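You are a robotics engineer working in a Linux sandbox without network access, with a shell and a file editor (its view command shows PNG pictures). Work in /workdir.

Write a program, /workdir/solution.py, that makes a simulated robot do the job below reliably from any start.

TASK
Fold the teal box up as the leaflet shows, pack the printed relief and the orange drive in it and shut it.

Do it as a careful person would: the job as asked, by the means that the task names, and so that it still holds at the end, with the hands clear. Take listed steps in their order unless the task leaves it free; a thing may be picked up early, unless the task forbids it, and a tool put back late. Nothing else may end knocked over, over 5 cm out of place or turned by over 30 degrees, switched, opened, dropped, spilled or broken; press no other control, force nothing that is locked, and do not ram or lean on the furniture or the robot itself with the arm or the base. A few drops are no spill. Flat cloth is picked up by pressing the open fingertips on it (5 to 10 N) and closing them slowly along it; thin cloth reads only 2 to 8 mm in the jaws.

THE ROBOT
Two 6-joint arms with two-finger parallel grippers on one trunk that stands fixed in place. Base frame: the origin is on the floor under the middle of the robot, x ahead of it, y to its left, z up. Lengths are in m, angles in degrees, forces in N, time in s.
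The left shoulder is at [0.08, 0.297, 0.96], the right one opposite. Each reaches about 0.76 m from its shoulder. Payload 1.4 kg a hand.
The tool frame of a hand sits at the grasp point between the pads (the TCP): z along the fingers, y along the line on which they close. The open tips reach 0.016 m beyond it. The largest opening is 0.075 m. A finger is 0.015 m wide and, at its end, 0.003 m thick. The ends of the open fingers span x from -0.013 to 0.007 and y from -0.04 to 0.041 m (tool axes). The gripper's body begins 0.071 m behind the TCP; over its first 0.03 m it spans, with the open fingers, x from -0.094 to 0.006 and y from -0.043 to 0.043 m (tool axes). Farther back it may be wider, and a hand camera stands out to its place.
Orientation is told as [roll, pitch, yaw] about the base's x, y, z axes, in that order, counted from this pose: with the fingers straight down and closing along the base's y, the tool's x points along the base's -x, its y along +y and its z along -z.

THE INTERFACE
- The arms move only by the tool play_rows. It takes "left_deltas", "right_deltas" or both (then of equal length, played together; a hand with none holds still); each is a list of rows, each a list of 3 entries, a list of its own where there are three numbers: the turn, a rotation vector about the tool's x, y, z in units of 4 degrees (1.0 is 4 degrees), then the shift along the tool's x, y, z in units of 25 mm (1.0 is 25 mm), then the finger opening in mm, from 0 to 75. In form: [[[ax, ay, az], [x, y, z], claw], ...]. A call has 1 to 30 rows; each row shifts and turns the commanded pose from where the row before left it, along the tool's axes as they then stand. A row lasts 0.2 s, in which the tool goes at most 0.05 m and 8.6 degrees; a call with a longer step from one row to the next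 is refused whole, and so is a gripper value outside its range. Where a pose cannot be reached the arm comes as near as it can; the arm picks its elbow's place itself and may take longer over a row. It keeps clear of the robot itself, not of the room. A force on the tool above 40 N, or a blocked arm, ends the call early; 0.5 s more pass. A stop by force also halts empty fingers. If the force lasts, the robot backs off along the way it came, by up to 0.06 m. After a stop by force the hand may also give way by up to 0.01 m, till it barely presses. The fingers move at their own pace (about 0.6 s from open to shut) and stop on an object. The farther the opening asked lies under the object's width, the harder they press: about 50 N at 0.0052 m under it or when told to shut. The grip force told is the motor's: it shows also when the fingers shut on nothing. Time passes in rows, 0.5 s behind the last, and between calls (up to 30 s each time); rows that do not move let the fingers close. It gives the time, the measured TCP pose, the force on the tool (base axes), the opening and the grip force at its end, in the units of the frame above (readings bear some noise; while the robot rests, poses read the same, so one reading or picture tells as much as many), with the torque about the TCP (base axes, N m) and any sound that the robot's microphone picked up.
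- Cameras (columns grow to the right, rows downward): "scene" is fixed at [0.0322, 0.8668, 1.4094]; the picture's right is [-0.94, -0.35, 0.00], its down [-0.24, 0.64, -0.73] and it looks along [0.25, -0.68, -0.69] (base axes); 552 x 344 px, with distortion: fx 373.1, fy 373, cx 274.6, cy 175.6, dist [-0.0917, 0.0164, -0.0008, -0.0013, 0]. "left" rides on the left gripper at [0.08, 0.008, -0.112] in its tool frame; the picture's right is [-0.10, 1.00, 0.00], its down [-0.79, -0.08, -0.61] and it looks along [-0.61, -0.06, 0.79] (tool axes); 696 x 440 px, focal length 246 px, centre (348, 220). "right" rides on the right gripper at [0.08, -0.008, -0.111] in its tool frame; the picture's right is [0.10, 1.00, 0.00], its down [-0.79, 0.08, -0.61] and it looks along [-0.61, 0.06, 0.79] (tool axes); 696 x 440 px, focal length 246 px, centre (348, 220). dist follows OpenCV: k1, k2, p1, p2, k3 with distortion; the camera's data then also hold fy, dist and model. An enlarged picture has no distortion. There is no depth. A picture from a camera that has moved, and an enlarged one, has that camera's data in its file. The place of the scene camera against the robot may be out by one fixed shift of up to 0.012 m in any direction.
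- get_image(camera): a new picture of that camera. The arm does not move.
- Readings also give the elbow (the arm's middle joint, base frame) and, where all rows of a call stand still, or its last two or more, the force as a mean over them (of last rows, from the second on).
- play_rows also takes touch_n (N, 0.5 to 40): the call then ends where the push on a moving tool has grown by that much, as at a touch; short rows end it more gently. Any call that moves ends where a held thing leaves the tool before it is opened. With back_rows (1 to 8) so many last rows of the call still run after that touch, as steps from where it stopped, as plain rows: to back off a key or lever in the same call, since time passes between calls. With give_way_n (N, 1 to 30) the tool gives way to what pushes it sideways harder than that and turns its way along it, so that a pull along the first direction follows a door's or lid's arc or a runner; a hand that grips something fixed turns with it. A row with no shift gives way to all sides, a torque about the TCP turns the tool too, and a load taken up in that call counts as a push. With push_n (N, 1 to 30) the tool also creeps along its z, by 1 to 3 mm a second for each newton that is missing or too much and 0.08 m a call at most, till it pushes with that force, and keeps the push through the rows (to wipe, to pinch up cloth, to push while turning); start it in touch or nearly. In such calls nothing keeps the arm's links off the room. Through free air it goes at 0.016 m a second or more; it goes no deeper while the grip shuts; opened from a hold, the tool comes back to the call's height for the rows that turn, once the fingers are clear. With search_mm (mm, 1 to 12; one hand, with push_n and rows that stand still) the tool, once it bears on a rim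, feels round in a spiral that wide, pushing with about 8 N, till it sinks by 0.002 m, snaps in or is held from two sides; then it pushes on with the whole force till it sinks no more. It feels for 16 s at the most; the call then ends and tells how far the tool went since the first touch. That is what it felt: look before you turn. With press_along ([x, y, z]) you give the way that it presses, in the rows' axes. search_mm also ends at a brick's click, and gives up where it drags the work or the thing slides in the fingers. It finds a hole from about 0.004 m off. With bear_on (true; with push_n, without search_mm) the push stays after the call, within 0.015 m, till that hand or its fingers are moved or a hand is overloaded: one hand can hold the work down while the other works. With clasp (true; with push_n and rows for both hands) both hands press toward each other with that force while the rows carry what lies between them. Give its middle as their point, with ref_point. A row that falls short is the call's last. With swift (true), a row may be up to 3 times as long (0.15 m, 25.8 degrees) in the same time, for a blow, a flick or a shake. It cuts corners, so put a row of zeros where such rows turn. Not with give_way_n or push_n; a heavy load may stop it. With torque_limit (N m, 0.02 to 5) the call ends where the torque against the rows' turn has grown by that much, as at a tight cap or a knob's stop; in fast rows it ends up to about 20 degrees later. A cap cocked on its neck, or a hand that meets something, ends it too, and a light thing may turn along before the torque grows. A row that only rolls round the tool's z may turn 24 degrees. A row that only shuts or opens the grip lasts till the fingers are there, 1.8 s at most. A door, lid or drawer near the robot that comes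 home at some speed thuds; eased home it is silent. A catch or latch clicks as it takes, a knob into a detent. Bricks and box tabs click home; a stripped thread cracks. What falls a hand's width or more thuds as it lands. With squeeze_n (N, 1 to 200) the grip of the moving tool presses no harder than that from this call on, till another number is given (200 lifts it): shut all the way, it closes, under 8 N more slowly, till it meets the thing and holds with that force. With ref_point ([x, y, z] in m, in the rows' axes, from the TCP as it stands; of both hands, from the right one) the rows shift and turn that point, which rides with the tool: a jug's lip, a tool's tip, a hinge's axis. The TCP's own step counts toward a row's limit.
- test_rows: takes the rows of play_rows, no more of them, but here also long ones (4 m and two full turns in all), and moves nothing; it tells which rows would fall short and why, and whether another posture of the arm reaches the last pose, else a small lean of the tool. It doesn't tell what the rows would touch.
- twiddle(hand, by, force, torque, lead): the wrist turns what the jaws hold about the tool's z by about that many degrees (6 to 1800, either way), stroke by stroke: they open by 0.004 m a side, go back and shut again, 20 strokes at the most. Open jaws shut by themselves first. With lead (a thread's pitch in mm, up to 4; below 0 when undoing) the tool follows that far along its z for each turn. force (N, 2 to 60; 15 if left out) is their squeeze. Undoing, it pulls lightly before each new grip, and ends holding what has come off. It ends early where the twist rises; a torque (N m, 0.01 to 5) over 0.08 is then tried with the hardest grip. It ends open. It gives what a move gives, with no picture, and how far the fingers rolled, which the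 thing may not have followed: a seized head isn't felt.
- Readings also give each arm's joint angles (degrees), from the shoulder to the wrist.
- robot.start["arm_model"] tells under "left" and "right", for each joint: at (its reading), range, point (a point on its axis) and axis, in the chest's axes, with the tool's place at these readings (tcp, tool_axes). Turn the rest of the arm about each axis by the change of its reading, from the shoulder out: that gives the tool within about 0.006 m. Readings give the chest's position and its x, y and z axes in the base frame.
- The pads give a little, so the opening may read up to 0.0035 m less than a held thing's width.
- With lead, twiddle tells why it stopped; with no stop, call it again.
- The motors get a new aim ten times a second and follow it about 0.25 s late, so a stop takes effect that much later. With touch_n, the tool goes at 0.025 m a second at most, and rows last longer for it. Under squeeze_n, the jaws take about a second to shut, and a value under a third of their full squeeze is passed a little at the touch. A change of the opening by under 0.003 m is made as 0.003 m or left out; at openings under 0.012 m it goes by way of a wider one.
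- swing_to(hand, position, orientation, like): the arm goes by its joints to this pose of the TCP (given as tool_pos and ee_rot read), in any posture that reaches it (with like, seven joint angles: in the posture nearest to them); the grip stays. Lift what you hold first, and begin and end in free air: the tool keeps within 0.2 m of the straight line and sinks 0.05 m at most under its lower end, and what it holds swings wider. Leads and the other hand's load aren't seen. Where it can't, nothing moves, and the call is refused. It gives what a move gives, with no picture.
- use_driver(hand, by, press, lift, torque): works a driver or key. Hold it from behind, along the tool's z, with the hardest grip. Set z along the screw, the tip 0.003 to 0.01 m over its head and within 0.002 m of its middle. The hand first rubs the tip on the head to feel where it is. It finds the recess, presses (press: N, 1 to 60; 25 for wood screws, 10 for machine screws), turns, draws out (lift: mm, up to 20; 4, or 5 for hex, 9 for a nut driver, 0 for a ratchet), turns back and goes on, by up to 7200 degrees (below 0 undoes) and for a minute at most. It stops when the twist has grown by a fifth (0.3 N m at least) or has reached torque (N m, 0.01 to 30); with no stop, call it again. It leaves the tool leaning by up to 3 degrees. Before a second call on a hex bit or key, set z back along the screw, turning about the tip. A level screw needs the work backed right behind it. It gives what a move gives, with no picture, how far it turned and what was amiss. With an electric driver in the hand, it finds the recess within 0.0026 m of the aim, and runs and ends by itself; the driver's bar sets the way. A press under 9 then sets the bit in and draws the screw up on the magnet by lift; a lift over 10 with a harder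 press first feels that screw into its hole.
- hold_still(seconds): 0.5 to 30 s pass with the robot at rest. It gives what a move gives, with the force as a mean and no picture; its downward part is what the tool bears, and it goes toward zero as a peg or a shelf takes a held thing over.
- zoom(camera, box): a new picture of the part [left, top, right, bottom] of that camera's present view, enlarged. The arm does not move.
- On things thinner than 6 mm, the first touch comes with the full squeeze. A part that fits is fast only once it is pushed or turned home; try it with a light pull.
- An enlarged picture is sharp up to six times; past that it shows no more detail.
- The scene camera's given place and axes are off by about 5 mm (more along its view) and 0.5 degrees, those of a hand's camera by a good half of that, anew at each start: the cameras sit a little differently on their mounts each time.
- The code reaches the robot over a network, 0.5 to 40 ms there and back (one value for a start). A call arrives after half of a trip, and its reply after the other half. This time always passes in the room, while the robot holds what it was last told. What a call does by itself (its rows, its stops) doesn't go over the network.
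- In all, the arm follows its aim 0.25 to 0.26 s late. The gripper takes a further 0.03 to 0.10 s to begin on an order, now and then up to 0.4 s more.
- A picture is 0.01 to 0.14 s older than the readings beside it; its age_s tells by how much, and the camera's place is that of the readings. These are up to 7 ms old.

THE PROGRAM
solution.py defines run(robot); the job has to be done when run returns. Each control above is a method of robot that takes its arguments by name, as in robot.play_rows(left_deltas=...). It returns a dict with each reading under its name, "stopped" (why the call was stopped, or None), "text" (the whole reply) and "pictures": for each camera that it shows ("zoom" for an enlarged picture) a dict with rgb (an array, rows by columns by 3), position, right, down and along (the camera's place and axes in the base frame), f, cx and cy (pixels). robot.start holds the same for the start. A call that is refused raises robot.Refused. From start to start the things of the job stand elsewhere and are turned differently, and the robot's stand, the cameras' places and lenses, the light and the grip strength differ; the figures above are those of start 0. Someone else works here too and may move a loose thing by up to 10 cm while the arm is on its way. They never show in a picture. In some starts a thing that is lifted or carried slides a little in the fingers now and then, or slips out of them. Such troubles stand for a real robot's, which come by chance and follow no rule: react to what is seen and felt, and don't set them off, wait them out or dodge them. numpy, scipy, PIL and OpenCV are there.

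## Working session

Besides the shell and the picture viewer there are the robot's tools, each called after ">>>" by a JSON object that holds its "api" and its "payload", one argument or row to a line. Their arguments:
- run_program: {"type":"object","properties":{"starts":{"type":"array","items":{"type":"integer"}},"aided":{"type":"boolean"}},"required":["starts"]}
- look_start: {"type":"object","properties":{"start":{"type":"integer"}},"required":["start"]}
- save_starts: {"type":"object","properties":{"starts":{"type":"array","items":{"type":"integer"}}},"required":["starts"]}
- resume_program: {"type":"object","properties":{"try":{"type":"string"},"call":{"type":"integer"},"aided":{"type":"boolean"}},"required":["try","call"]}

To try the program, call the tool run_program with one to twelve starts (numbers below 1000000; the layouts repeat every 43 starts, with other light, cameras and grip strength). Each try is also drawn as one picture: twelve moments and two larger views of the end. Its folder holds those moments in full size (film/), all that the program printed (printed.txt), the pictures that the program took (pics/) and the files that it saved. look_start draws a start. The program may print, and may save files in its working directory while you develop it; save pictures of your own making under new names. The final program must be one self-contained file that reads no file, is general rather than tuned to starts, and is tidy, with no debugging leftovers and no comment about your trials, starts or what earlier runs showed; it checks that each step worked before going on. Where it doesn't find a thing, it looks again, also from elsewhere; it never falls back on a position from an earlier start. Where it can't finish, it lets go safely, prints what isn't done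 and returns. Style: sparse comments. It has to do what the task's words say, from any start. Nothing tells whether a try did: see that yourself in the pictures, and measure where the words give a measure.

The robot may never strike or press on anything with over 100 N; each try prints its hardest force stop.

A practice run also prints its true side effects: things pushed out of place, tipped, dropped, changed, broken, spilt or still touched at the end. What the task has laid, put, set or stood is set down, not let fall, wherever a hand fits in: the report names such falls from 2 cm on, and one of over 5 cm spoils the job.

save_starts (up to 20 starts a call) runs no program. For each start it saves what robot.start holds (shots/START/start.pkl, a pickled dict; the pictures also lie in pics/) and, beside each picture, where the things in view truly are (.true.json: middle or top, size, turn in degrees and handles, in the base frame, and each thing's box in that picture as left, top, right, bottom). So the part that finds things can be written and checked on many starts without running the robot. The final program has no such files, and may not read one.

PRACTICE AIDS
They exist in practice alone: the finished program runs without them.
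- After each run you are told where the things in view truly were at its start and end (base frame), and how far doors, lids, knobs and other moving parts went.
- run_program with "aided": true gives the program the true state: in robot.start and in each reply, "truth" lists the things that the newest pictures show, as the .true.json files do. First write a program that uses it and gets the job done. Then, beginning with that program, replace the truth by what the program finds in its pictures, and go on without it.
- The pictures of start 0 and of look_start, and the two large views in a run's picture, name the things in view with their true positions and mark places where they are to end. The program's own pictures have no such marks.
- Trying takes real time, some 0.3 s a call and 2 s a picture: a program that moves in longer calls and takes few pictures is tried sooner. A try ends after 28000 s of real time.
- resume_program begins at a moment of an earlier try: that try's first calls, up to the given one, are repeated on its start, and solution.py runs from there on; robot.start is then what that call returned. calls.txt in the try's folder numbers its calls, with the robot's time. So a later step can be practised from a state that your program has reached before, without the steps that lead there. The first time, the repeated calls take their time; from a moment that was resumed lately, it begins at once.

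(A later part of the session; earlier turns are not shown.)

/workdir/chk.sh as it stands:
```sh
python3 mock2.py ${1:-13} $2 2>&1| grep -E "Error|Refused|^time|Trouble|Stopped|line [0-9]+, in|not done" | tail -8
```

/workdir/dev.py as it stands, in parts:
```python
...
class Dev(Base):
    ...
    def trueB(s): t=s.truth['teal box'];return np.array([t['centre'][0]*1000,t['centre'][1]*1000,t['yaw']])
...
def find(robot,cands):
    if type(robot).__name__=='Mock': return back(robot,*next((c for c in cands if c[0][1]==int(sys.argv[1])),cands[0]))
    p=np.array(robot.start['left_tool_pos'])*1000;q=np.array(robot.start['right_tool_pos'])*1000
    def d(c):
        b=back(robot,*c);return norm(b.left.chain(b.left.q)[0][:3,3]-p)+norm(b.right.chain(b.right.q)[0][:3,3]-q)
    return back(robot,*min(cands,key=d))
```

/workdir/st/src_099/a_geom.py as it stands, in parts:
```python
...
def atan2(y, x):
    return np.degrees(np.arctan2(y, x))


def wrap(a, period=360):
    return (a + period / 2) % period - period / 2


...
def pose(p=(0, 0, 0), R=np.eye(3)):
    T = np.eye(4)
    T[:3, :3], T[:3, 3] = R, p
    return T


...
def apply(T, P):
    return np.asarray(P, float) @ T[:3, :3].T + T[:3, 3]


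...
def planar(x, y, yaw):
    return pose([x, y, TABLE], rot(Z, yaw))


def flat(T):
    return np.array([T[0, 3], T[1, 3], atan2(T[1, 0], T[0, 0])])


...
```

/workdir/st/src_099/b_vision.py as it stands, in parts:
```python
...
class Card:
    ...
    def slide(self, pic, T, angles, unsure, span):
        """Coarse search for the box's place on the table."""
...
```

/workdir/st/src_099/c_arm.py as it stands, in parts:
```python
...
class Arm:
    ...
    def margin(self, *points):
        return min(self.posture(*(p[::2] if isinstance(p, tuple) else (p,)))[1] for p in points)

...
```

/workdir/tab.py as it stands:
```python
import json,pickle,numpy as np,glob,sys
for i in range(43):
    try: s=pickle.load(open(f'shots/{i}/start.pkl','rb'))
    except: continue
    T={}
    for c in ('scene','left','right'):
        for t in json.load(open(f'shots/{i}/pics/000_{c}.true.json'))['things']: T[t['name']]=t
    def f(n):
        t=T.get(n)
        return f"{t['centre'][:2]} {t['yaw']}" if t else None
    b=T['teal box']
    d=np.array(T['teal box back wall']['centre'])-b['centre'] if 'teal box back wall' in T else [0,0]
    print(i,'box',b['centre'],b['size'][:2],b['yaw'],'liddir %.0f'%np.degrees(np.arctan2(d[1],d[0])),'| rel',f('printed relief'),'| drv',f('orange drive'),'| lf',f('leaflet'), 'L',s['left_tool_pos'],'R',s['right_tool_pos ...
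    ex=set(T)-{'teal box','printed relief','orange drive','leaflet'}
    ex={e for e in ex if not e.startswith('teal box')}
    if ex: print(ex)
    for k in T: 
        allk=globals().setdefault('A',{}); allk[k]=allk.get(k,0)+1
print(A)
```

>>> {"api": "resume_program", "payload": {
  "try": "runs/099_start13",
  "call": 358,
  "aided": true
}}

```text
start 13: the program ran to its end; ended at 622 s after 32 calls; force stops 0; side effects: none; picture: runs/100_start13/film.png
truly, at the start (base frame, m): teal box middle [0.419, 0.055, 0.741], turned -10.0 degrees; printed relief middle [0.403, -0.168, 0.752], turned 171.0 degrees; teal box inside top [0.419, 0.056, 0.743], turned -10.0 degrees; orange drive middle [0.538, -0.239, 0.749], turned 114.0 degrees; teal box left side middle [0.317, 0.073, 0.741], turned to 0.0 degrees (shut 90.0, open 0.0); teal box left back ear middle [0.337, 0.179, 0.741], turned to 0.0 degrees (shut 90.0, open 0.0); teal box left front ear middle [0.298, -0.035, 0.741], turned to -0.0 degrees (shut 90.0, open 0.0); teal box back wall middle [0.438, 0.161, 0.741], turned to -0.0 degrees (shut 90.0, open 0.0); teal box front wall middle [0.399, -0.052, 0.741], turned to -0.0 degrees (shut 90.0, open 0.0); teal box wall top middle [0.395, -0.076, 0.741], turned to 0.0 degrees (shut 90.0, open 0.0); teal box inner wall middle [0.39, -0.1, 0.741], turned to 0.0 degrees (shut 90.0, open 0.0); teal box right side middle [0.52, 0.036, 0.741], turned to 0.0 degrees (shut 90.0, open 0.0); teal box left lid wing middle [0.365, 0.282, 0.741], turned to 0.0 degrees (shut 90.0, open 0.0); teal box right back ear middle [0.539, 0.142, 0.741], turned to 0.0 degrees (shut 90.0, open 0.0); teal box lid middle [0.457, 0.262, 0.741], turned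 to 0.0 degrees (shut 90.0, open 0.0); teal box right front ear middle [0.5, -0.072, 0.741], turned to -0.0 degrees (shut 90.0, open 0.0)
truly, at the end (base frame, m): teal box middle [0.407, 0.145, 0.742], turned -4.0 degrees; printed relief middle [0.403, -0.168, 0.752], turned 171.0 degrees; teal box inside top [0.407, 0.147, 0.743], turned -4.0 degrees; orange drive middle [0.538, -0.239, 0.749], turned 114.0 degrees; teal box back wall middle [0.413, 0.253, 0.742], turned to -0.2 degrees (shut 90.0, open 0.0); teal box left back ear middle [0.355, 0.232, 0.763], turned to 89.7 degrees (shut 90.0, open 0.0); teal box right back ear middle [0.469, 0.225, 0.763], turned to 88.2 degrees (shut 90.0, open 0.0); teal box wall top middle [0.401, 0.062, 0.785], turned to 83.0 degrees (shut 90.0, open 0.0); teal box front wall middle [0.401, 0.058, 0.763], turned to 89.4 degrees (shut 90.0, open 0.0); teal box inner wall middle [0.402, 0.065, 0.764], turned to 96.0 degrees (shut 90.0, open 0.0); teal box left front ear middle [0.347, 0.065, 0.763], turned to 89.5 degrees (shut 90.0, open 0.0); teal box right front ear middle [0.456, 0.058, 0.763], turned to 89.5 degrees (shut 90.0, open 0.0); teal box left side middle [0.325, 0.15, 0.763], turned to 89.6 degrees (shut 90.0, open 0.0); teal box right side middle [0.488, 0.14, 0.763], turned to 89.9 degrees (shut 90.0, open 0.0); teal box lid middle [0.42, 0.356, 0.741], turned to 0.1 degrees (shut 90.0, open 0.0); teal box left lid wing middle [0.327, 0.365, 0.742], turned to 0.3 degrees (shut 90.0, open 0.0)
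truly, parts that move: teal box left side turns from 90 (shut) to 0 (open) degrees: 0 at the start, 0 to 147.1 on the way, 89.6 at the end; teal box left back ear turns from 90 (shut) to 0 (open) degrees: 0 at the start, -25.6 to 156.9 on the way, 89.7 at the end; teal box left front ear turns from 90 (shut) to 0 (open) degrees: -0 at the start, -25.5 to 149.4 on the way, 89.5 at the end; teal box back wall turns from 90 (shut) to 0 (open) degrees: -0 at the start, -0.5 to 1 on the way, -0.2 at the end; teal box front wall turns from 90 (shut) to 0 (open) degrees: -0 at the start, -0.2 to 99.4 on the way, 89.4 at the end; teal box wall top turns from 90 (shut) to 0 (open) degrees: 0 at the start, 0 to 145.5 on the way, 83 at the end; teal box inner wall turns from 90 (shut) to 0 (open) degrees: 0 at the start, 0 to 106.5 on the way, 96 at the end; teal box right side turns from 90 (shut) to 0 (open) degrees: 0 at the start, 0 to 148.2 on the way, 89.9 at the end
lean 6
358 >> roll_over t=590
364 up in [-40.4  88. ] out [ 1.8 26.2] F [ 1.6 -2.1 -1.2] gap 74.9 2 fe-=101 fro=85 top=65 fe+=101
366 151.06171218994865 in [-29.9  65.4] out [ 1.8 28.3] F [ 0.4 -0.6 -1.3] gap 48.8 0 s-=78 fe-=96 fro=83 s+=78 fe+=95
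368 170 in [-33.   51.3] out [ 3.9 23.8] F [-0.4 -1.4  2.8] gap 46.0 0 s-=84 fe-=103 fro=85 top=79 inn=6 s+=84 fe+=102
372 185 in [-31.8  40. ] out [ 5.7 18.6] F [-1.8 -2.1  5.5] gap 43.1 0 s-=91 fe-=98 fro=82 top=94 inn=13 s+=91 fe+=96
373 200 in [-33.8  38.2] out [ 2.3 20.3] F [-0.5 -4.8 10.1] gap 40.3 1 fro=84 inn=15 fe+=97
377 STOP stopped in row 1 (right hand): the held thing left the tool; the commanded pose is now the measured one
378 215 in [-33.4  34.1] out [-0.9 19.8] F [-1.8 -3.3 12. ] gap 35.5 3 fe-=96 top=88 inn=30 fe+=89
379 STOP stopped in row 2 (right hand): the held thing left the tool; the commanded pose is now the measured one
383 228 in [-27.9  31.7] out [-1.4 17.2] F [-0.2  3.   5.8] gap 30.2 5 fe-=89 top=86 inn=42
387 low in [-25.7   1.8] out [3.9 1.1] F [-1.1 -1.5  5.1] gap 29.6 1 fro=88 top=98 inn=53
388 clamp in [-5.7  1.7] out [2.9 1.5] F [0.5 2.4 1.6] gap 8.6 52 s-=90 top=74 inn=106
389 SOUND click, click
390 look r 196 0.64 [402.6 142.9  -4. ] [-4.4 -2.1 -0. ] fro=90/89 top=85/83 inn=95/96
s-=90 be-=90 fe-=90 fro=89 top=83 inn=96 s+=90 be+=88 fe+=90
```

>>> {"api": "resume_program", "payload": {
  "try": "runs/099_start10",
  "call": 425,
  "aided": true
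}}

```text
start 10: the program ran to its end; ended at 779 s after 19 calls; force stops 0; side effects: scan box is still touched; picture: runs/101_start10/film.png
truly, at the start (base frame, m): teal box middle [0.447, -0.016, 0.741], turned -27.0 degrees; printed relief middle [0.389, -0.267, 0.752], turned 79.0 degrees; teal box inside top [0.448, -0.014, 0.743], turned -27.0 degrees; orange drive middle [0.628, -0.201, 0.749], turned -34.0 degrees; teal box inner wall middle [0.376, -0.157, 0.741], turned to 0.0 degrees (shut 90.0, open 0.0); teal box wall top middle [0.387, -0.135, 0.741], turned to -0.0 degrees (shut 90.0, open 0.0); teal box front wall middle [0.398, -0.113, 0.741], turned to -0.0 degrees (shut 90.0, open 0.0); teal box left front ear middle [0.306, -0.068, 0.741], turned to -0.0 degrees (shut 90.0, open 0.0); teal box right front ear middle [0.489, -0.161, 0.741], turned to -0.0 degrees (shut 90.0, open 0.0); teal box left lid wing middle [0.46, 0.217, 0.741], turned to 0.0 degrees (shut 90.0, open 0.0); teal box left side middle [0.355, 0.03, 0.741], turned to 0.0 degrees (shut 90.0, open 0.0); teal box right side middle [0.539, -0.062, 0.741], turned to 0.0 degrees (shut 90.0, open 0.0); teal box left back ear middle [0.404, 0.126, 0.741], turned to 0.0 degrees (shut 90.0, open 0.0); teal box lid flap middle [0.587, 0.261, 0.741], turned to 0.0 degrees (shut 90.0, open 0.0); teal box lid middle [0.542, 0.173, 0.741], turned to 0.0 degrees (shut 90.0, open 0.0); teal box back wall middle [0.496, 0.081, 0.741], turned to -0.0 degrees (shut 90.0, open 0.0)
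truly, at the end (base frame, m): teal box middle [0.384, 0.157, 0.741], turned -12.0 degrees; printed relief middle [0.389, -0.267, 0.752], turned 79.0 degrees; teal box inside top [0.384, 0.159, 0.743], turned -12.0 degrees; orange drive middle [0.628, -0.201, 0.749], turned -34.0 degrees; teal box back wall middle [0.405, 0.263, 0.741], turned to 0.2 degrees (shut 90.0, open 0.0); teal box left back ear middle [0.344, 0.251, 0.763], turned to 89.1 degrees (shut 90.0, open 0.0); teal box right back ear middle [0.457, 0.227, 0.763], turned to 89.8 degrees (shut 90.0, open 0.0); teal box wall top middle [0.367, 0.075, 0.785], turned to 81.4 degrees (shut 90.0, open 0.0); teal box front wall middle [0.366, 0.072, 0.763], turned to 89.4 degrees (shut 90.0, open 0.0); teal box inner wall middle [0.368, 0.079, 0.764], turned to 97.6 degrees (shut 90.0, open 0.0); teal box left front ear middle [0.313, 0.087, 0.764], turned to 89.5 degrees (shut 90.0, open 0.0); teal box right front ear middle [0.421, 0.064, 0.764], turned to 89.5 degrees (shut 90.0, open 0.0); teal box left side middle [0.303, 0.174, 0.763], turned to 88.6 degrees (shut 90.0, open 0.0); teal box right side middle [0.464, 0.141, 0.763], turned to 88.6 degrees (shut 90.0, open 0.0); teal box lid middle [0.426, 0.364, 0.742], turned to -0.2 degrees (shut 90.0, open 0.0); teal box left lid wing middle [0.335, 0.386, 0.742], turned to 0.3 degrees (shut 90.0, open 0.0)
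truly, parts that move: teal box inner wall turns from 90 (shut) to 0 (open) degrees: 0 at the start, -0.7 to 106.5 on the way, 97.6 at the end; teal box wall top turns from 90 (shut) to 0 (open) degrees: -0 at the start, -0.1 to 131.5 on the way, 81.4 at the end; teal box front wall turns from 90 (shut) to 0 (open) degrees: -0 at the start, -0.1 to 91.4 on the way, 89.4 at the end; teal box left front ear turns from 90 (shut) to 0 (open) degrees: -0 at the start, -15 to 148 on the way, 89.5 at the end; teal box right front ear turns from 90 (shut) to 0 (open) degrees: -0 at the start, -6.2 to 142.2 on the way, 89.5 at the end; teal box left lid wing turns from 90 (shut) to 0 (open) degrees: 0 at the start, 0 to 0.4 on the way, 0.3 at the end; teal box left side turns from 90 (shut) to 0 (open) degrees: 0 at the start, 0 to 143.3 on the way, 88.6 at the end; teal box right side turns from 90 (shut) to 0 (open) degrees: 0 at the start, 0 to 138.7 on the way, 88.6 at the end
lean 0
425 >> roll_over t=756
428 up in [-40.2  88.3] out [ 2.9 26.9] F [-1.3 -4.8  0.2] gap 75.0 0 fro=87 fe-=97 fe+=98
431 141.4007548834303 in [-26.3  77. ] out [ 2.2 33.6] F [-0.9 -1.6 -0.9] gap 51.9 1 top=59
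432 170 in [-32.3  56.4] out [ 4.3 28.7] F [-0.6 -2.1  1.5] gap 45.9 0 inn=9 top=70 fe-=94 fe+=94 s-=84 s+=84
436 185 in [-33.2  41.2] out [ 4.4 20.1] F [-0.3 -2.   5.9] gap 43.1 0 inn=16 top=93 fro=82 fe-=89 fe+=89 s-=90 s+=90
437 200 in [-32.3  30.9] out [ 4.  13.6] F [0.1 0.  5. ] gap 40.2 1 inn=43 top=83 fro=84
438 215 in [-29.9  17.1] out [1.8 4.3] F [-0.5 -1.1  2.9] gap 34.2 2 top=98 fro=88
439 228 in [-27.3  14.8] out [0.8 2.3] F [-0.1 -0.2  3.7] gap 30.7 3 inn=50
441 low in [-30.2   4.1] out [1.2 4.5] F [-1.7 -3.5  6.4] gap 31.4 7 
442 clamp in [-8.8  3.9] out [-0.4  4.1] F [ 1.5 -0.3  2.4] gap 8.4 58 inn=106 top=74 fro=90
443 SOUND click, click
444 look r 220 0.88 [387.9 159.5 -11.8] [3.9 2.5 0.2] fro=90/89 top=80/81 inn=25/98
inn=98 top=81 fro=89 fe-=90 fe+=90 s-=89 s+=89 be-=89 be+=90
```

View /workdir/runs/101_start10/film.png

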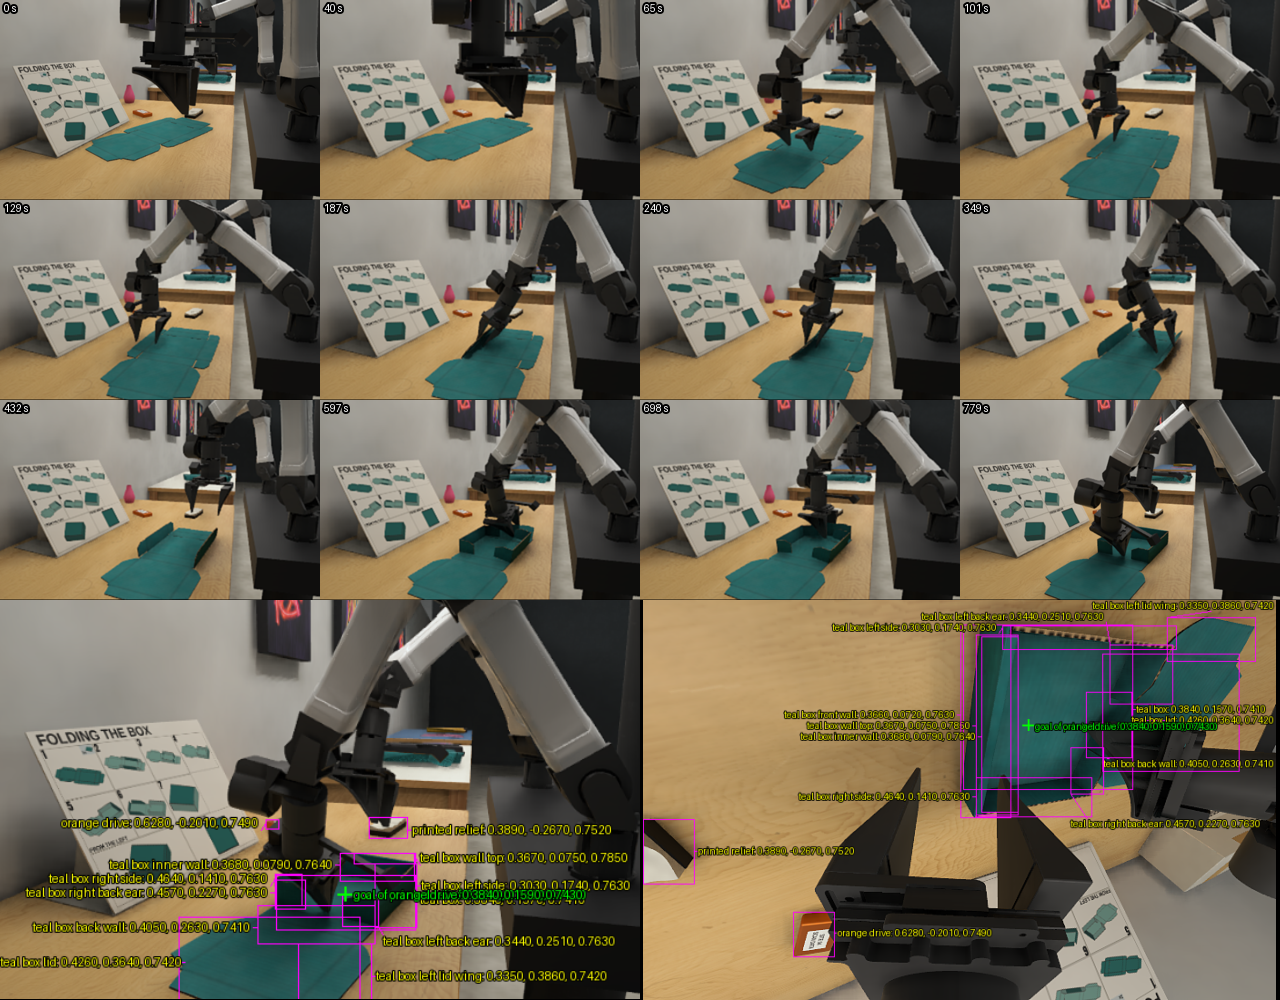

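```bash
cd /workdir
cat runs/099_start17/printed.txt | cut -c1-200 | head -60; python3 tab.py | head -40; grep -h ">> drag" -A1 runs/099_start{13,10,5}/printed.txt | cut -c1-120
```

```text
0 sight (np.int64(375), np.float64(0.99))
3 sight (np.int64(269), np.float64(0.99))
5 sight (np.int64(259), np.float64(0.94))
7 sight (np.int64(233), np.float64(0.98))
9 sight (np.int64(258), np.float64(0.95))
11 sight (np.int64(316), np.float64(0.98))
15 sight (np.int64(311), np.float64(0.97))
18 sight (np.int64(248), np.float64(0.95))
20 sight (np.int64(247), np.float64(0.94))
22 sight (np.int64(304), np.float64(0.92))
24 sight (np.int64(309), np.float64(0.96))
24 >> survey t=31
28 spy relief 0.95 0.89 [ 353. -119.  107.] [-1.  4. -1.]
28 spy relief 0.91 1.00 [ 356. -119.  108.] [2. 4. 0.]
28 spy drive 0.79 1.00 [675. -95. 118.] [-2.  5. -1.]
ground 205.0 -395.0 [0, 0, 620, 605]
29 >> fold_sides t=39
29 >> drag [385. 140.   0.] t=39
33 spy relief 0.93 1.00 [ 353. -119.  109.] [-1.  4.  1.]
33 >> take relief [ 352.8 -118.3  -71. ] t=43
36 spy relief 0.96 1.00 [ 351. -120.  109.] [-3.  3.  1.]
44 >> put [ 390.  -199.3  -90. ] t=58
51 spy relief 0.92 1.00 [ 390. -200.   91.] [1. 3. 1.]
61 look l 274 0.99 [ 347.5  320.3 -162.3] [-4.5  0.3 -0.3] 
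61 >> drag [385. 140.   0.] t=86
Trouble: the box is not where it was expected
0 box [0.308, 0.232, 0.741] [0.163, 0.173] 5.0 liddir 95 | rel [0.247, -0.048] -134.0 | drv [0.475, -0.126] -61.0 | lf [0.589, 0.333] -81.0 L [0.3508, 0.2481, 0.9512] R [0.3686, -0.4616, 0.9515]
1 box [0.481, 0.116, 0.741] [0.163, 0.173] 25.0 liddir 115 | rel [0.371, -0.123] -95.0 | drv [0.58, -0.307] 36.0 | lf None L [0.2997, 0.149, 0.9963] R [0.3207, -0.5372, 0.9525]
2 box [0.364, 0.227, 0.741] [0.163, 0.173] -5.0 liddir 84 | rel [0.555, -0.152] 83.0 | drv [0.368, -0.116] -39.0 | lf None L [0.2824, 0.1771, 0.9911] R [0.3667, -0.4653, 0.9514]
3 box [0.422, -0.04, 0.741] [0.163, 0.173] -17.0 liddir 0 | rel [0.638, -0.118] -108.0 | drv [0.589, -0.315] -23.0 | lf None L [0.3687, 0.4618, 0.9521] R [0.2728, -0.5775, 0.9527]
4 box [0.47, 0.23, 0.741] [0.163, 0.173] 17.0 liddir 107 | rel [0.402, -0.025] -34.0 | drv [0.564, -0.242] 40.0 | lf None L [0.2984, 0.1486, 1.0116] R [0.276, -0.4403, 1.0008]
5 box [0.492, 0.023, 0.741] [0.163, 0.173] -3.0 liddir 87 | rel [0.367, -0.213] 2.0 | drv [0.572, -0.335] 17.0 | lf None L [0.3257, 0.0754, 0.9509] R [0.2622, -0.5862, 0.9516]
6 box [0.485, 0.207, 0.741] [0.163, 0.173] 22.0 liddir 112 | rel [0.522, -0.043] 5.0 | drv [0.59, -0.161] 99.0 | lf None L [0.3183, 0.2359, 1.0018] R [0.3612, -0.4797, 0.9513]
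7 box [0.464, 0.326, 0.741] [0.163, 0.173] 161.0 liddir 0 | rel [0.418, -0.137] -170.0 | drv [0.6, -0.067] 35.0 | lf None L [0.2456, 0.5974, 0.9541] R [0.3858, -0.4342, 0.9481]
8 box [0.437, 0.235, 0.741] [0.163, 0.173] 157.0 liddir -112 | rel [0.442, -0.136] -97.0 | drv [0.559, -0.097] 84.0 | lf None L [0.3604, 0.2349, 0.9517] R [0.3541, -0.4912, 0.9513]
9 box [0.396, 0.174, 0.741] [0.163, 0.173] 18.0 liddir 108 | rel [0.477, -0.208] -137.0 | drv [0.292, -0.022] -43.0 | lf None L [0.2882, 0.1691, 1.0055] R [0.2832, -0.4311, 1.0044]
10 box [0.447, -0.016, 0.741] [0.163, 0.173] -27.0 liddir 63 | rel [0.389, -0.267] 79.0 | drv [0.628, -0.201] -34.0 | lf None L [0.2924, 0.4172, 0.9513] R [0.3001, -0.2565, 0.9524]
11 box [0.446, 0.188, 0.741] [0.163, 0.173] 3.0 liddir 92 | rel [0.534, -0.144] -110.0 | drv [0.668, -0.03] 137.0 | lf None L [0.3138, 0.2396, 1.0042] R [0.3605, -0.4829, 0.951]
12 box [0.417, 0.125, 0.741] [0.163, 0.173] -10.0 liddir 80 | rel [0.492, -0.099] 74.0 | drv [0.608, -0.139] -93.0 | lf None L [0.3083, 0.1215, 1.0019] R [0.2977, -0.1517, 1.0018]
13 box [0.419, 0.055, 0.741] [0.163, 0.173] -10.0 liddir 80 | rel [0.403, -0.168] 171.0 | drv [0.538, -0.239] 114.0 | lf None L [0.3264, 0.0766, 0.9503] R [0.3159, -0.237, 1.0172]
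14 box [0.354, 0.146, 0.741] [0.163, 0.173] 3.0 liddir 93 | rel [0.278, -0.127] 162.0 | drv [0.431, -0.222] -103.0 | lf None L [0.2866, 0.1678, 1.0016] R [0.3398, -0.509, 0.9514]
15 box [0.347, 0.17, 0.741] [0.163, 0.173] -35.0 liddir 55 | rel [0.441, -0.057] 164.0 | drv [0.557, -0.054] 96.0 | lf None L [0.3215, 0.2283, 1.0096] R [0.2834, -0.4355, 1.0016]
16 box [0.327, 0.151, 0.741] [0.163, 0.173] -6.0 liddir 84 | rel [0.245, -0.175] 93.0 | drv [0.416, -0.299] -59.0 | lf [0.585, 0.092] -93.0 L [0.3217, 0.0925, 0.9511] R [0.3366, -0.2056, 0.9506]
17 box [0.386, 0.273, 0.741] [0.163, 0.173] -161.0 liddir -71 | rel [0.354, -0.123] -72.0 | drv [0.677, -0.1] -61.0 | lf None L [0.3404, 0.2453, 0.9513] R [0.2968, -0.4046, 0.95]
18 box [0.468, 0.146, 0.741] [0.163, 0.173] 19.0 liddir 108 | rel [0.338, -0.216] 2.0 | drv [0.648, -0.136] -53.0 | lf None L [0.2568, 0.4719, 0.9752] R [0.3352, -0.5148, 0.9528]
19 box [0.321, 0.257, 0.741] [0.163, 0.173] 21.0 liddir 111 | rel [0.315, -0.06] 85.0 | drv [0.493, -0.045] -18.0 | lf None L [0.2984, 0.2607, 0.9515] R [0.3903, -0.4163, 0.9453]
20 box [0.424, 0.122, 0.741] [0.163, 0.173] 11.0 liddir 101 | rel [0.537, -0.167] -105.0 | drv [0.697, -0.128] -67.0 | lf None L [0.3185, 0.1029, 0.9508] R [0.2593, -0.4695, 0.9922]
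21 box [0.471, 0.231, 0.741] [0.163, 0.173] -19.0 liddir 71 | rel [0.433, -0.122] 103.0 | drv [0.342, 0.006] 94.0 | lf None L [0.3255, 0.2257, 0.9518] R [0.3256, -0.0754, 0.9515]
22 box [0.404, 0.191, 0.741] [0.163, 0.173] 1.0 liddir 91 | rel [0.465, -0.17] 74.0 | drv [0.562, -0.044] 153.0 | lf None L [0.3285, 0.2125, 0.95] R [0.358, -0.4781, 0.9496]
23 box [0.327, 0.09, 0.741] [0.163, 0.173] -14.0 liddir 76 | rel [0.517, -0.281] 133.0 | drv [0.383, -0.344] -137.0 | lf None L [0.3213, 0.094, 0.9534] R [0.2295, -0.4998, 0.9996]
24 box [0.565, 0.22, 0.741] [0.163, 0.173] 43.0 liddir 133 | rel [0.424, -0.19] 96.0 | drv [0.553, -0.088] 99.0 | lf None L [0.3796, 0.2176, 0.9513] R [0.2842, -0.4336, 0.9505]
25 box [0.472, 0.271, 0.741] [0.163, 0.173] -1.0 liddir 89 | rel [0.372, -0.043] 31.0 | drv [0.472, -0.186] 22.0 | lf None L [0.2311, 0.4951, 1.0226] R [0.2864, -0.4266, 0.9499]
26 box [0.438, 0.189, 0.741] [0.163, 0.173] -11.0 liddir 79 | rel [0.408, -0.118] 48.0 | drv [0.6, -0.124] -16.0 | lf None L [0.3101, 0.125, 0.9516] R [0.2724, -0.447, 1.0075]
27 box [0.441, 0.176, 0.741] [0.163, 0.173] -27.0 liddir 63 | rel [0.406, -0.178] -94.0 | drv [0.532, -0.125] -140.0 | lf None L [0.2444, 0.4837, 0.9836] R [0.3496, -0.4976, 0.9504]
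28 box [0.321, 0.196, 0.741] [0.163, 0.173] -1.0 liddir 89 | rel [0.505, -0.111] -97.0 | drv [0.392, -0.052] -122.0 | lf None L [0.322, 0.2663, 0.9513] R [0.273, -0.0222, 0.9506]
29 box [0.439, 0.098, 0.741] [0.163, 0.173] 10.0 liddir 101 | rel [0.344, -0.226] -15.0 | drv [0.579, -0.236] -55.0 | lf None L [0.3629, 0.1623, 0.9519] R [0.2506, -0.4782, 0.9854]
30 box [0.46, 0.065, 0.741] [0.163, 0.173] -7.0 liddir 83 | rel [0.402, -0.216] 104.0 | drv [0.54, -0.227] 104.0 | lf None L [0.2614, 0.0845, 1.0011] R [0.2443, -0.483, 0.9784]
31 box [0.399, 0.151, 0.741] [0.163, 0.173] -5.0 liddir 85 | rel [0.294, -0.24] -32.0 | drv [0.418, -0.16] 93.0 | lf None L [0.3138, 0.1111, 0.9518] R [0.2665, -0.4556, 0.9964]
{'teal box': 32, 'printed relief': 32, 'teal box inside': 32, 'orange drive': 32, 'teal box right side': 28, 'teal box back wall': 30, 'teal box right back ear': 28, 'teal box front wall': 28, 'teal box right front ear': 21, 'teal box left side': 30, 'teal box wall top': 28, 'teal box inner wall': 24, 'teal box left back ear': 31, 'leaflet': 2, 'teal box left front ear': 29, 'teal box lid': 31, 'teal box left lid wing': 27, 'teal box lid flap': 10, 'teal box right lid wing': 11}
35 >> drag [405. 140.   0.] t=46
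44 look l 324 0.96 [399.2 120.3  -5.5] [-6.8 -2.7 -0.5] 
44 >> drag [405. 140.   0.] t=65
52 look l 314 0.96 [402.6 132.6  -2.6] [-5.4 -2.4 -0.6] 
--
27 >> drag [385. 140.   0.] t=37
36 look l 351 0.97 [388.3  99.7 -15.1] [ 2.3 -0.3 -0.1] 
36 >> drag [385. 140.   0.] t=60
44 look l 336 0.97 [382.7 128.1  -7.3] [ 2.7 -0.9 -0.3] 
44 >> drag [385. 140.   0.] t=76
52 look l 318 0.96 [383.5 132.8  -4. ] [ 2.5 -0.2 -1. ] 
--
153 >> drag [385. 140.   0.] t=285
163 look l 222 0.94 [351.5 141.1  -8. ] [ 2.5 -0.9 -0. ] 
163 >> drag [385. 140.   0.] t=307
171 look l 237 0.96 [367.1 138.2  -6.9] [ 2.1 -0.8  0.1] 
--
33 >> drag [385. 140.   0.] t=43
42 look l 286 0.98 [414.5 111.2   1.7] [-22.5  -1.8  -0.3] 
42 >> drag [385. 140.   0.] t=62
50 look l 314 0.96 [392.5 135.1   2.2] [-21.5  -1.9   0.2] 
```

```bash
cd /workdir; cat > solution.py <<'E'
import sys; sys.path.insert(0,'/workdir')
from dev import *
def run(robot):
    b=find(robot,[((99,17),61)])
    arm=b.left; off=flat(b.box)-b.trueB() if not b.mock else 0
    def trial(at,yaw,gap,turn,axis,amp,n,press):
        hub=np.array([*at,3.]);B0=b.box;p=apply(B0,hub);y0=flat(B0)[2]
        T=max([B0@pose(hub,rpy(0,0,yaw+k)) for k in (0,180)],key=lambda T:min(arm.margin(T),arm.margin(pose(T[:3,3],rot(Z,turn)@T[:3,:3]))))
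        path=[]
        for t in np.linspace(0,1,8*max(n,1)+1):
            R=rot(Z,t*turn)
            d=amp*(2*abs(wrap(n*t+.25,1))-.5)*2*np.array(axis+(0,)) if len(axis)==2 else amp*np.array([cos(360*n*t)-1,sin(360*n*t),0])
            path.append(pose(p+R@B0[:3,:3]@d,R@T[:3,:3]))
        m=b.slide(arm,path,gap,press)
        if not b.mock: b.box=planar(*(b.trueB()+off))
        print(at,axis,amp,n,press,'cmd',turn,'hand %.0f got %.0f'%(flat(m)[2],wrap(flat(b.box)[2]-y0)),'drift',(apply(b.box,hub)-p)[:2],'hand',(apply(m,p)-p)[:2])
    trial((0,108),90,75,30,(1,0),30,2,14)
    trial((0,108),90,75,-50,(1,0),30,2,14)
    trial((0,108),90,75,40,(0,1),30,2,14)
    trial((0,108),90,75,-50,(1,),25,2,14)
    trial((0,108),90,75,50,(1,0),30,1,18)
    trial((-75,108),0,38,-30,(1,0),0,1,14)
    trial((-75,108),0,75,30,(1,0),0,1,14)
    trial((0,108),90,75,-30,(1,0),0,1,14)
    trial((0,108),90,75,40,(1,0),30,1,8)
E
sh chk.sh 17
```

```text
time 105 pics 0 cpu 1 {}
```

>>> {"api": "resume_program", "payload": {
  "try": "runs/099_start17",
  "call": 61,
  "aided": true
}}

```text
start 17: the program ran to its end; ended at 191 s after 53 calls; force stops 0; side effects: none; picture: runs/102_start17/film.png
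truly, at the start (base frame, m): teal box middle [0.386, 0.273, 0.741], turned -161.0 degrees; printed relief middle [0.354, -0.123, 0.752], turned -72.0 degrees; teal box inside top [0.386, 0.272, 0.743], turned -161.0 degrees; orange drive middle [0.677, -0.1, 0.749], turned -61.0 degrees; teal box right side middle [0.288, 0.239, 0.741], turned to 0.0 degrees (shut 90.0, open 0.0); teal box right back ear middle [0.324, 0.137, 0.741], turned to 0.0 degrees (shut 90.0, open 0.0); teal box back wall middle [0.422, 0.171, 0.741], turned to -0.0 degrees (shut 90.0, open 0.0); teal box front wall middle [0.35, 0.375, 0.741], turned to -0.0 degrees (shut 90.0, open 0.0); teal box right front ear middle [0.252, 0.343, 0.741], turned to -0.0 degrees (shut 90.0, open 0.0); teal box wall top middle [0.341, 0.399, 0.741], turned to -0.0 degrees (shut 90.0, open 0.0); teal box left side middle [0.483, 0.307, 0.741], turned to 0.0 degrees (shut 90.0, open 0.0); teal box inner wall middle [0.333, 0.422, 0.741], turned to 0.0 degrees (shut 90.0, open 0.0); teal box left back ear middle [0.518, 0.206, 0.741], turned to 0.0 degrees (shut 90.0, open 0.0); teal box left front ear middle [0.446, 0.411, 0.741], turned to -0.0 degrees (shut 90.0, open 0.0); teal box lid middle [0.456, 0.074, 0.741], turned to 0.0 degrees (shut 90.0, open 0.0); teal box right lid wing middle [0.369, 0.04, 0.741], turned to 0.0 degrees (shut 90.0, open 0.0)
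truly, at the end (base frame, m): teal box middle [0.318, 0.252, 0.742], turned -121.0 degrees; printed relief middle [0.389, -0.203, 0.752], turned -90.0 degrees; teal box inside top [0.32, 0.251, 0.743], turned -121.0 degrees; orange drive middle [0.677, -0.1, 0.749], turned -61.0 degrees; teal box back wall middle [0.411, 0.197, 0.742], turned to -0.0 degrees (shut 90.0, open 0.0); teal box right back ear middle [0.357, 0.109, 0.742], turned to 0.8 degrees (shut 90.0, open 0.0); teal box lid middle [0.499, 0.144, 0.741], turned to 0.0 degrees (shut 90.0, open 0.0); teal box left back ear middle [0.463, 0.285, 0.742], turned to 0.3 degrees (shut 90.0, open 0.0); teal box right lid wing middle [0.453, 0.062, 0.742], turned to 0.8 degrees (shut 90.0, open 0.0); teal box left lid wing middle [0.55, 0.222, 0.742], turned to 0.3 degrees (shut 90.0, open 0.0); teal box right side middle [0.265, 0.164, 0.742], turned to 0.5 degrees (shut 90.0, open 0.0); teal box left side middle [0.371, 0.341, 0.742], turned to 0.2 degrees (shut 90.0, open 0.0); teal box lid flap middle [0.584, 0.093, 0.742], turned to 0.0 degrees (shut 90.0, open 0.0); teal box front wall middle [0.225, 0.308, 0.742], turned to 0.0 degrees (shut 90.0, open 0.0); teal box right front ear middle [0.17, 0.221, 0.742], turned to 0.0 degrees (shut 90.0, open 0.0); teal box wall top middle [0.204, 0.321, 0.742], turned to -0.0 degrees (shut 90.0, open 0.0)
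truly, parts that move: teal box right side turns from 90 (shut) to 0 (open) degrees: 0 at the start, 0 to 0.5 on the way, 0.5 at the end; teal box right back ear turns from 90 (shut) to 0 (open) degrees: 0 at the start, 0 to 0.8 on the way, 0.8 at the end; teal box back wall turns from 90 (shut) to 0 (open) degrees: -0 at the start, -0 to 0.1 on the way, -0 at the end; teal box front wall turns from 90 (shut) to 0 (open) degrees: -0 at the start, -0 to 0.3 on the way, 0 at the end; teal box right front ear turns from 90 (shut) to 0 (open) degrees: -0 at the start, -0 to 0.1 on the way, 0 at the end; teal box wall top turns from 90 (shut) to 0 (open) degrees: -0 at the start, -0 to -0 on the way, -0 at the end; teal box left side turns from 90 (shut) to 0 (open) degrees: 0 at the start, 0 to 0.6 on the way, 0.2 at the end; teal box inner wall turns from 90 (shut) to 0 (open) degrees: 0 at the start, 0 to 0 on the way, 0 at the end
(0, 108) (1, 0) 30 2 14 cmd 30 hand 29 got 12 drift [-2.3  4.1] hand [-3.4  1.7]
(0, 108) (1, 0) 30 2 14 cmd -50 hand -50 got -16 drift [11.1 -6.1] hand [-0.5  2. ]
(0, 108) (0, 1) 30 2 14 cmd 40 hand 40 got 18 drift [1.2 2. ] hand [-2.9 -0.9]
(0, 108) (1,) 25 2 14 cmd -50 hand -51 got -7 drift [-1.6 -5.2] hand [-1.2  1.8]
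(0, 108) (1, 0) 30 1 18 cmd 50 hand 49 got 19 drift [4.5 0. ] hand [-1.1 -1.4]
(-75, 108) (1, 0) 0 1 14 cmd -30 hand -29 got -7 drift [0.8 2.5] hand [2.6 3.6]
(-75, 108) (1, 0) 0 1 14 cmd 30 hand 29 got 18 drift [-5.2 -5.4] hand [-2.9 -0.5]
(0, 108) (1, 0) 0 1 14 cmd -30 hand -29 got -4 drift [ 2.4 -4. ] hand [0.  0.4]
(0, 108) (1, 0) 30 1 8 cmd 40 hand 39 got 8 drift [3.7 0.3] hand [ 1.1 -1.2]
```

```bash
cd /workdir; cat > solution.py <<'E'
import sys; sys.path.insert(0,'/workdir')
from dev import *
def run(robot):
    b=find(robot,[((99,17),61)])
    arm=b.left; off=flat(b.box)-b.trueB() if not b.mock else 0
    def trial(p1,p2,turn,d,press):
        p1,p2=np.array(p1,float),np.array(p2,float);hub=np.array([*(p1+p2)/2,3.]);B0=b.box;p=apply(B0,hub);y0=flat(B0)[2];gap=min(norm(p1-p2)-2.5,75);yaw=atan2(*(p2-p1)[::-1])-90
        T=max([B0@pose(hub,rpy(0,0,yaw+k)) for k in (0,180)],key=lambda T:min(arm.margin(T),arm.margin(pose(T[:3,3],rot(Z,turn)@T[:3,:3]))))
        path=[pose(p+t*np.array([*d,0]),rot(Z,t*turn)@T[:3,:3]) for t in np.linspace(0,1,9)]
        m=b.slide(arm,path,gap,press)
        if not b.mock: b.box=planar(*(b.trueB()+off))
        print(p1,p2,d,press,'cmd',turn,'hand %.0f got %.0f'%(flat(m)[2],wrap(flat(b.box)[2]-y0)),'moved',(apply(b.box,hub)-p)[:2],'hand',(apply(m,p)-p)[:2],'at',p[:2])
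    trial((-77,70),(-77,147),40,(0,0),19)
    trial((-77,70),(-77,147),-40,(0,0),19)
    trial((-114,75),(-68,137),40,(0,0),19)
    trial((-114,75),(-68,137),-40,(0,0),19)
    trial((77,70),(77,147),40,(0,0),19)
    trial((114,75),(68,137),-40,(0,0),19)
    trial((-77,70),(-77,147),40,(0,60),19)
    trial((-77,70),(-77,147),-40,(-50,0),19)
    trial((-77,82),(-77,135),40,(50,-60),19)
    trial((-103,262),(-55,316),-30,(0,0),19)
    trial((-75,-93),(-69,-169),30,(0,0),19)
E
sh chk.sh 17
```

```text
  File "solution.py", line 10, in trial
  File "/workdir/mock2.py", line 55, in sl
  File "/workdir/src/e_things.py", line 164, in slide
  File "/workdir/src/c_arm.py", line 222, in go
  File "/workdir/mock2.py", line 66, in command
  File "/workdir/src/c_arm.py", line 153, in command
    raise Stopped('the %s hand cannot reach there' % self.hand)
c_arm.Stopped: the left hand cannot reach there
```

>>> {"api": "resume_program", "payload": {
  "try": "runs/099_start17",
  "call": 61,
  "aided": true
}}

```text
start 17: the program crashed; ended at 196 s after 69 calls; force stops 0; side effects: none; picture: runs/103_start17/film.png
truly, at the start (base frame, m): teal box middle [0.386, 0.273, 0.741], turned -161.0 degrees; printed relief middle [0.354, -0.123, 0.752], turned -72.0 degrees; teal box inside top [0.386, 0.272, 0.743], turned -161.0 degrees; orange drive middle [0.677, -0.1, 0.749], turned -61.0 degrees; teal box right side middle [0.288, 0.239, 0.741], turned to 0.0 degrees (shut 90.0, open 0.0); teal box right back ear middle [0.324, 0.137, 0.741], turned to 0.0 degrees (shut 90.0, open 0.0); teal box back wall middle [0.422, 0.171, 0.741], turned to -0.0 degrees (shut 90.0, open 0.0); teal box front wall middle [0.35, 0.375, 0.741], turned to -0.0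 degrees (shut 90.0, open 0.0); teal box right front ear middle [0.252, 0.343, 0.741], turned to -0.0 degrees (shut 90.0, open 0.0); teal box wall top middle [0.341, 0.399, 0.741], turned to -0.0 degrees (shut 90.0, open 0.0); teal box left side middle [0.483, 0.307, 0.741], turned to 0.0 degrees (shut 90.0, open 0.0); teal box inner wall middle [0.333, 0.422, 0.741], turned to 0.0 degrees (shut 90.0, open 0.0); teal box left back ear middle [0.518, 0.206, 0.741], turned to 0.0 degrees (shut 90.0, open 0.0); teal box left front ear middle [0.446, 0.411, 0.741], turned to -0.0 degrees (shut 90.0, open 0.0); teal box lid middle [0.456, 0.074, 0.741], turned to 0.0 degrees (shut 90.0, open 0.0); teal box right lid wing middle [0.369, 0.04, 0.741], turned to 0.0 degrees (shut 90.0, open 0.0)
truly, at the end (base frame, m): teal box middle [0.368, 0.33, 0.742], turned -161.0 degrees; printed relief middle [0.389, -0.203, 0.752], turned -90.0 degrees; teal box inside top [0.369, 0.328, 0.743], turned -161.0 degrees; orange drive middle [0.677, -0.1, 0.749], turned -61.0 degrees; teal box lid flap middle [0.468, 0.037, 0.741], turned to 0.0 degrees (shut 90.0, open 0.0); teal box left lid wing middle [0.526, 0.157, 0.742], turned to 0.1 degrees (shut 90.0, open 0.0); teal box lid middle [0.436, 0.13, 0.741], turned to 0.0 degrees (shut 90.0, open 0.0); teal box left back ear middle [0.5, 0.261, 0.742], turned to 0.9 degrees (shut 90.0, open 0.0); teal box right lid wing middle [0.349, 0.097, 0.742], turned to 0.5 degrees (shut 90.0, open 0.0); teal box back wall middle [0.403, 0.228, 0.742], turned to -0.0 degrees (shut 90.0, open 0.0); teal box right back ear middle [0.305, 0.195, 0.742], turned to 0.2 degrees (shut 90.0, open 0.0); teal box left side middle [0.466, 0.363,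 0.742], turned to 0.1 degrees (shut 90.0, open 0.0); leaflet middle [0.698, 0.369, 0.873], turned -86.0 degrees; teal box right side middle [0.271, 0.297, 0.742], turned to 0.1 degrees (shut 90.0, open 0.0); teal box left front ear middle [0.43, 0.468, 0.742], turned to 0.0 degrees (shut 90.0, open 0.0); teal box front wall middle [0.333, 0.433, 0.742], turned to 0.0 degrees (shut 90.0, open 0.0)
truly, parts that move: teal box right side turns from 90 (shut) to 0 (open) degrees: 0 at the start, 0 to 0.2 on the way, 0.1 at the end; teal box right back ear turns from 90 (shut) to 0 (open) degrees: 0 at the start, 0 to 0.2 on the way, 0.2 at the end; teal box back wall turns from 90 (shut) to 0 (open) degrees: -0 at the start, -0.1 to -0 on the way, -0 at the end; teal box front wall turns from 90 (shut) to 0 (open) degrees: -0 at the start, -0 to 0.2 on the way, 0 at the end; teal box right front ear turns from 90 (shut) to 0 (open) degrees: -0 at the start, -0 to -0 on the way, 0 at the end; teal box wall top turns from 90 (shut) to 0 (open) degrees: -0 at the start, -0 to -0 on the way, 0 at the end; teal box left side turns from 90 (shut) to 0 (open) degrees: 0 at the start, -0.2 to 0.2 on the way, 0.1 at the end; teal box inner wall turns from 90 (shut) to 0 (open) degrees: 0 at the start, 0 to 0 on the way, 0 at the end
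[-77.  70.] [-77. 147.] (0, 0) 19 cmd 40 hand 38 got 29 moved [0.5 0.6] hand [-1.9 -4.4] at [453.8 240.3]
[-77.  70.] [-77. 147.] (0, 0) 19 cmd -40 hand -37 got -33 moved [0.7 0.2] hand [3.1 2.4] at [454.3 240.8]
[-114.   75.] [-68. 137.] (0, 0) 19 cmd 40 hand 39 got 26 moved [ 4.2 -1. ] hand [-3.4 -1.4] at [468.  246.8]
[-114.   75.] [-68. 137.] (0, 0) 19 cmd -40 hand -38 got -37 moved [-1.9  2.9] hand [-5.2  3.4] at [472.2 245.8]
[77. 70.] [ 77. 147.] (0, 0) 19 cmd 40 hand 39 got 24 moved [6.8 5.4] hand [-1.1 -0.4] at [302.6 238.3]
[114.  75.] [ 68. 137.] (0, 0) 19 cmd -40 hand -39 got -26 moved [-4.  -2.5] hand [2.7 1.4] at [295.7 239.7]
[-77.  70.] [-77. 147.] (0, 60) 19 cmd 40 hand 38 got 32 moved [-0.9 51.8] hand [-2.3 60.2] at [459.8 236.7]
[-77.  70.] [-77. 147.] (-50, 0) 19 cmd -40 hand -39 got -28 moved [-42.8  -1.1] hand [-53.2   2.2] at [458.9 288.5]
[-77.  82.] [-77. 135.] (50, -60) 19 cmd 40 hand 39 got 17 moved [ 53.  -49.5] hand [ 48.4 -59.3] at [416.1 287.4]
130 STOP 
left hand out of reach, approached as far as the arm can: row 7 (row 7: the arm can't take that pose from this posture; short by 0.02 m and 0.0 degrees)
right_tool_pos: [0.2903, -0.4308, 0.9454]
righ
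Traceback (most recent call last):
  File "solution.py", line 22, in run
    trial((-103,262),(-55,316),-30,(0,0),19)
    ~~~~~^^^^^^^^^^^^^^^^^^^^^^^^^^^^^^^^^^^
  File "solution.py", line 10, in trial
    m=b.slide(arm,path,gap,press)
  File "/workdir/src/e_things.py", line 164, in slide
    self.go(arm, aim(G, gap, -press * Z), G, raised(G, 110))
    ~~~~~~~^^^^^^^^^^^^^^^^^^^^^^^^^^^^^^^^^^^^^^^^^^^^^^^^^
  File "/workdir/src/c_arm.py", line 223, in go
    self.send(arm, plan, **options)
    ~~~~~~~~~^^^^^^^^^^^^^^^^^^^^^^
  File "/workdir/src/c_arm.py", line 208, in send
    raise Stopped('a move was cut short: %s' % stop)
c_arm.Stopped: a move was cut short: out of reach
```

```bash
cd /workdir
python3 - <<'E'
import cv2,numpy as np
T=[]
for s in range(32):
    im=cv2.imread(f'shots/{s}/pics/000_scene.png')[20:240,40:360]
    im=cv2.resize(im,(256,176),interpolation=cv2.INTER_AREA);cv2.putText(im,str(s),(2,14),0,.5,(0,0,255),2);T.append(im)
cv2.imwrite('v/m.png',np.vstack([np.hstack(T[i:i+6]+[T[0]*0]*(6-len(T[i:i+6]))) for i in range(0,32,6)]))
E
sed -n '/def track/,/def search/p' src/b_vision.py
```

```text
    def track(self, pic, T, angles, scans=(), span=15, slack=2.5):
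        """scans: lists of options for the hinges that may have moved far."""
        unsure = [k for options in scans for k in options[0]]
        for wide in (span, 20) if span > 40 else (span,):
            T = self.slide(pic, T, angles, unsure, wide)
        loose = {k: slack for k in angles}
        if scans:
            T = self.refine(pic, T, angles, {**loose, **{k: 20 for k in unsure}}, (4, 3))['T']
            for options in scans:
                angles = {**angles, **self.scan(pic, T, angles, options)}
        return self.refine(pic, T, angles, {**loose, **{k: 5 for k in unsure}}, (6, 4, 3, 2, 2))


CARD = Card()
```

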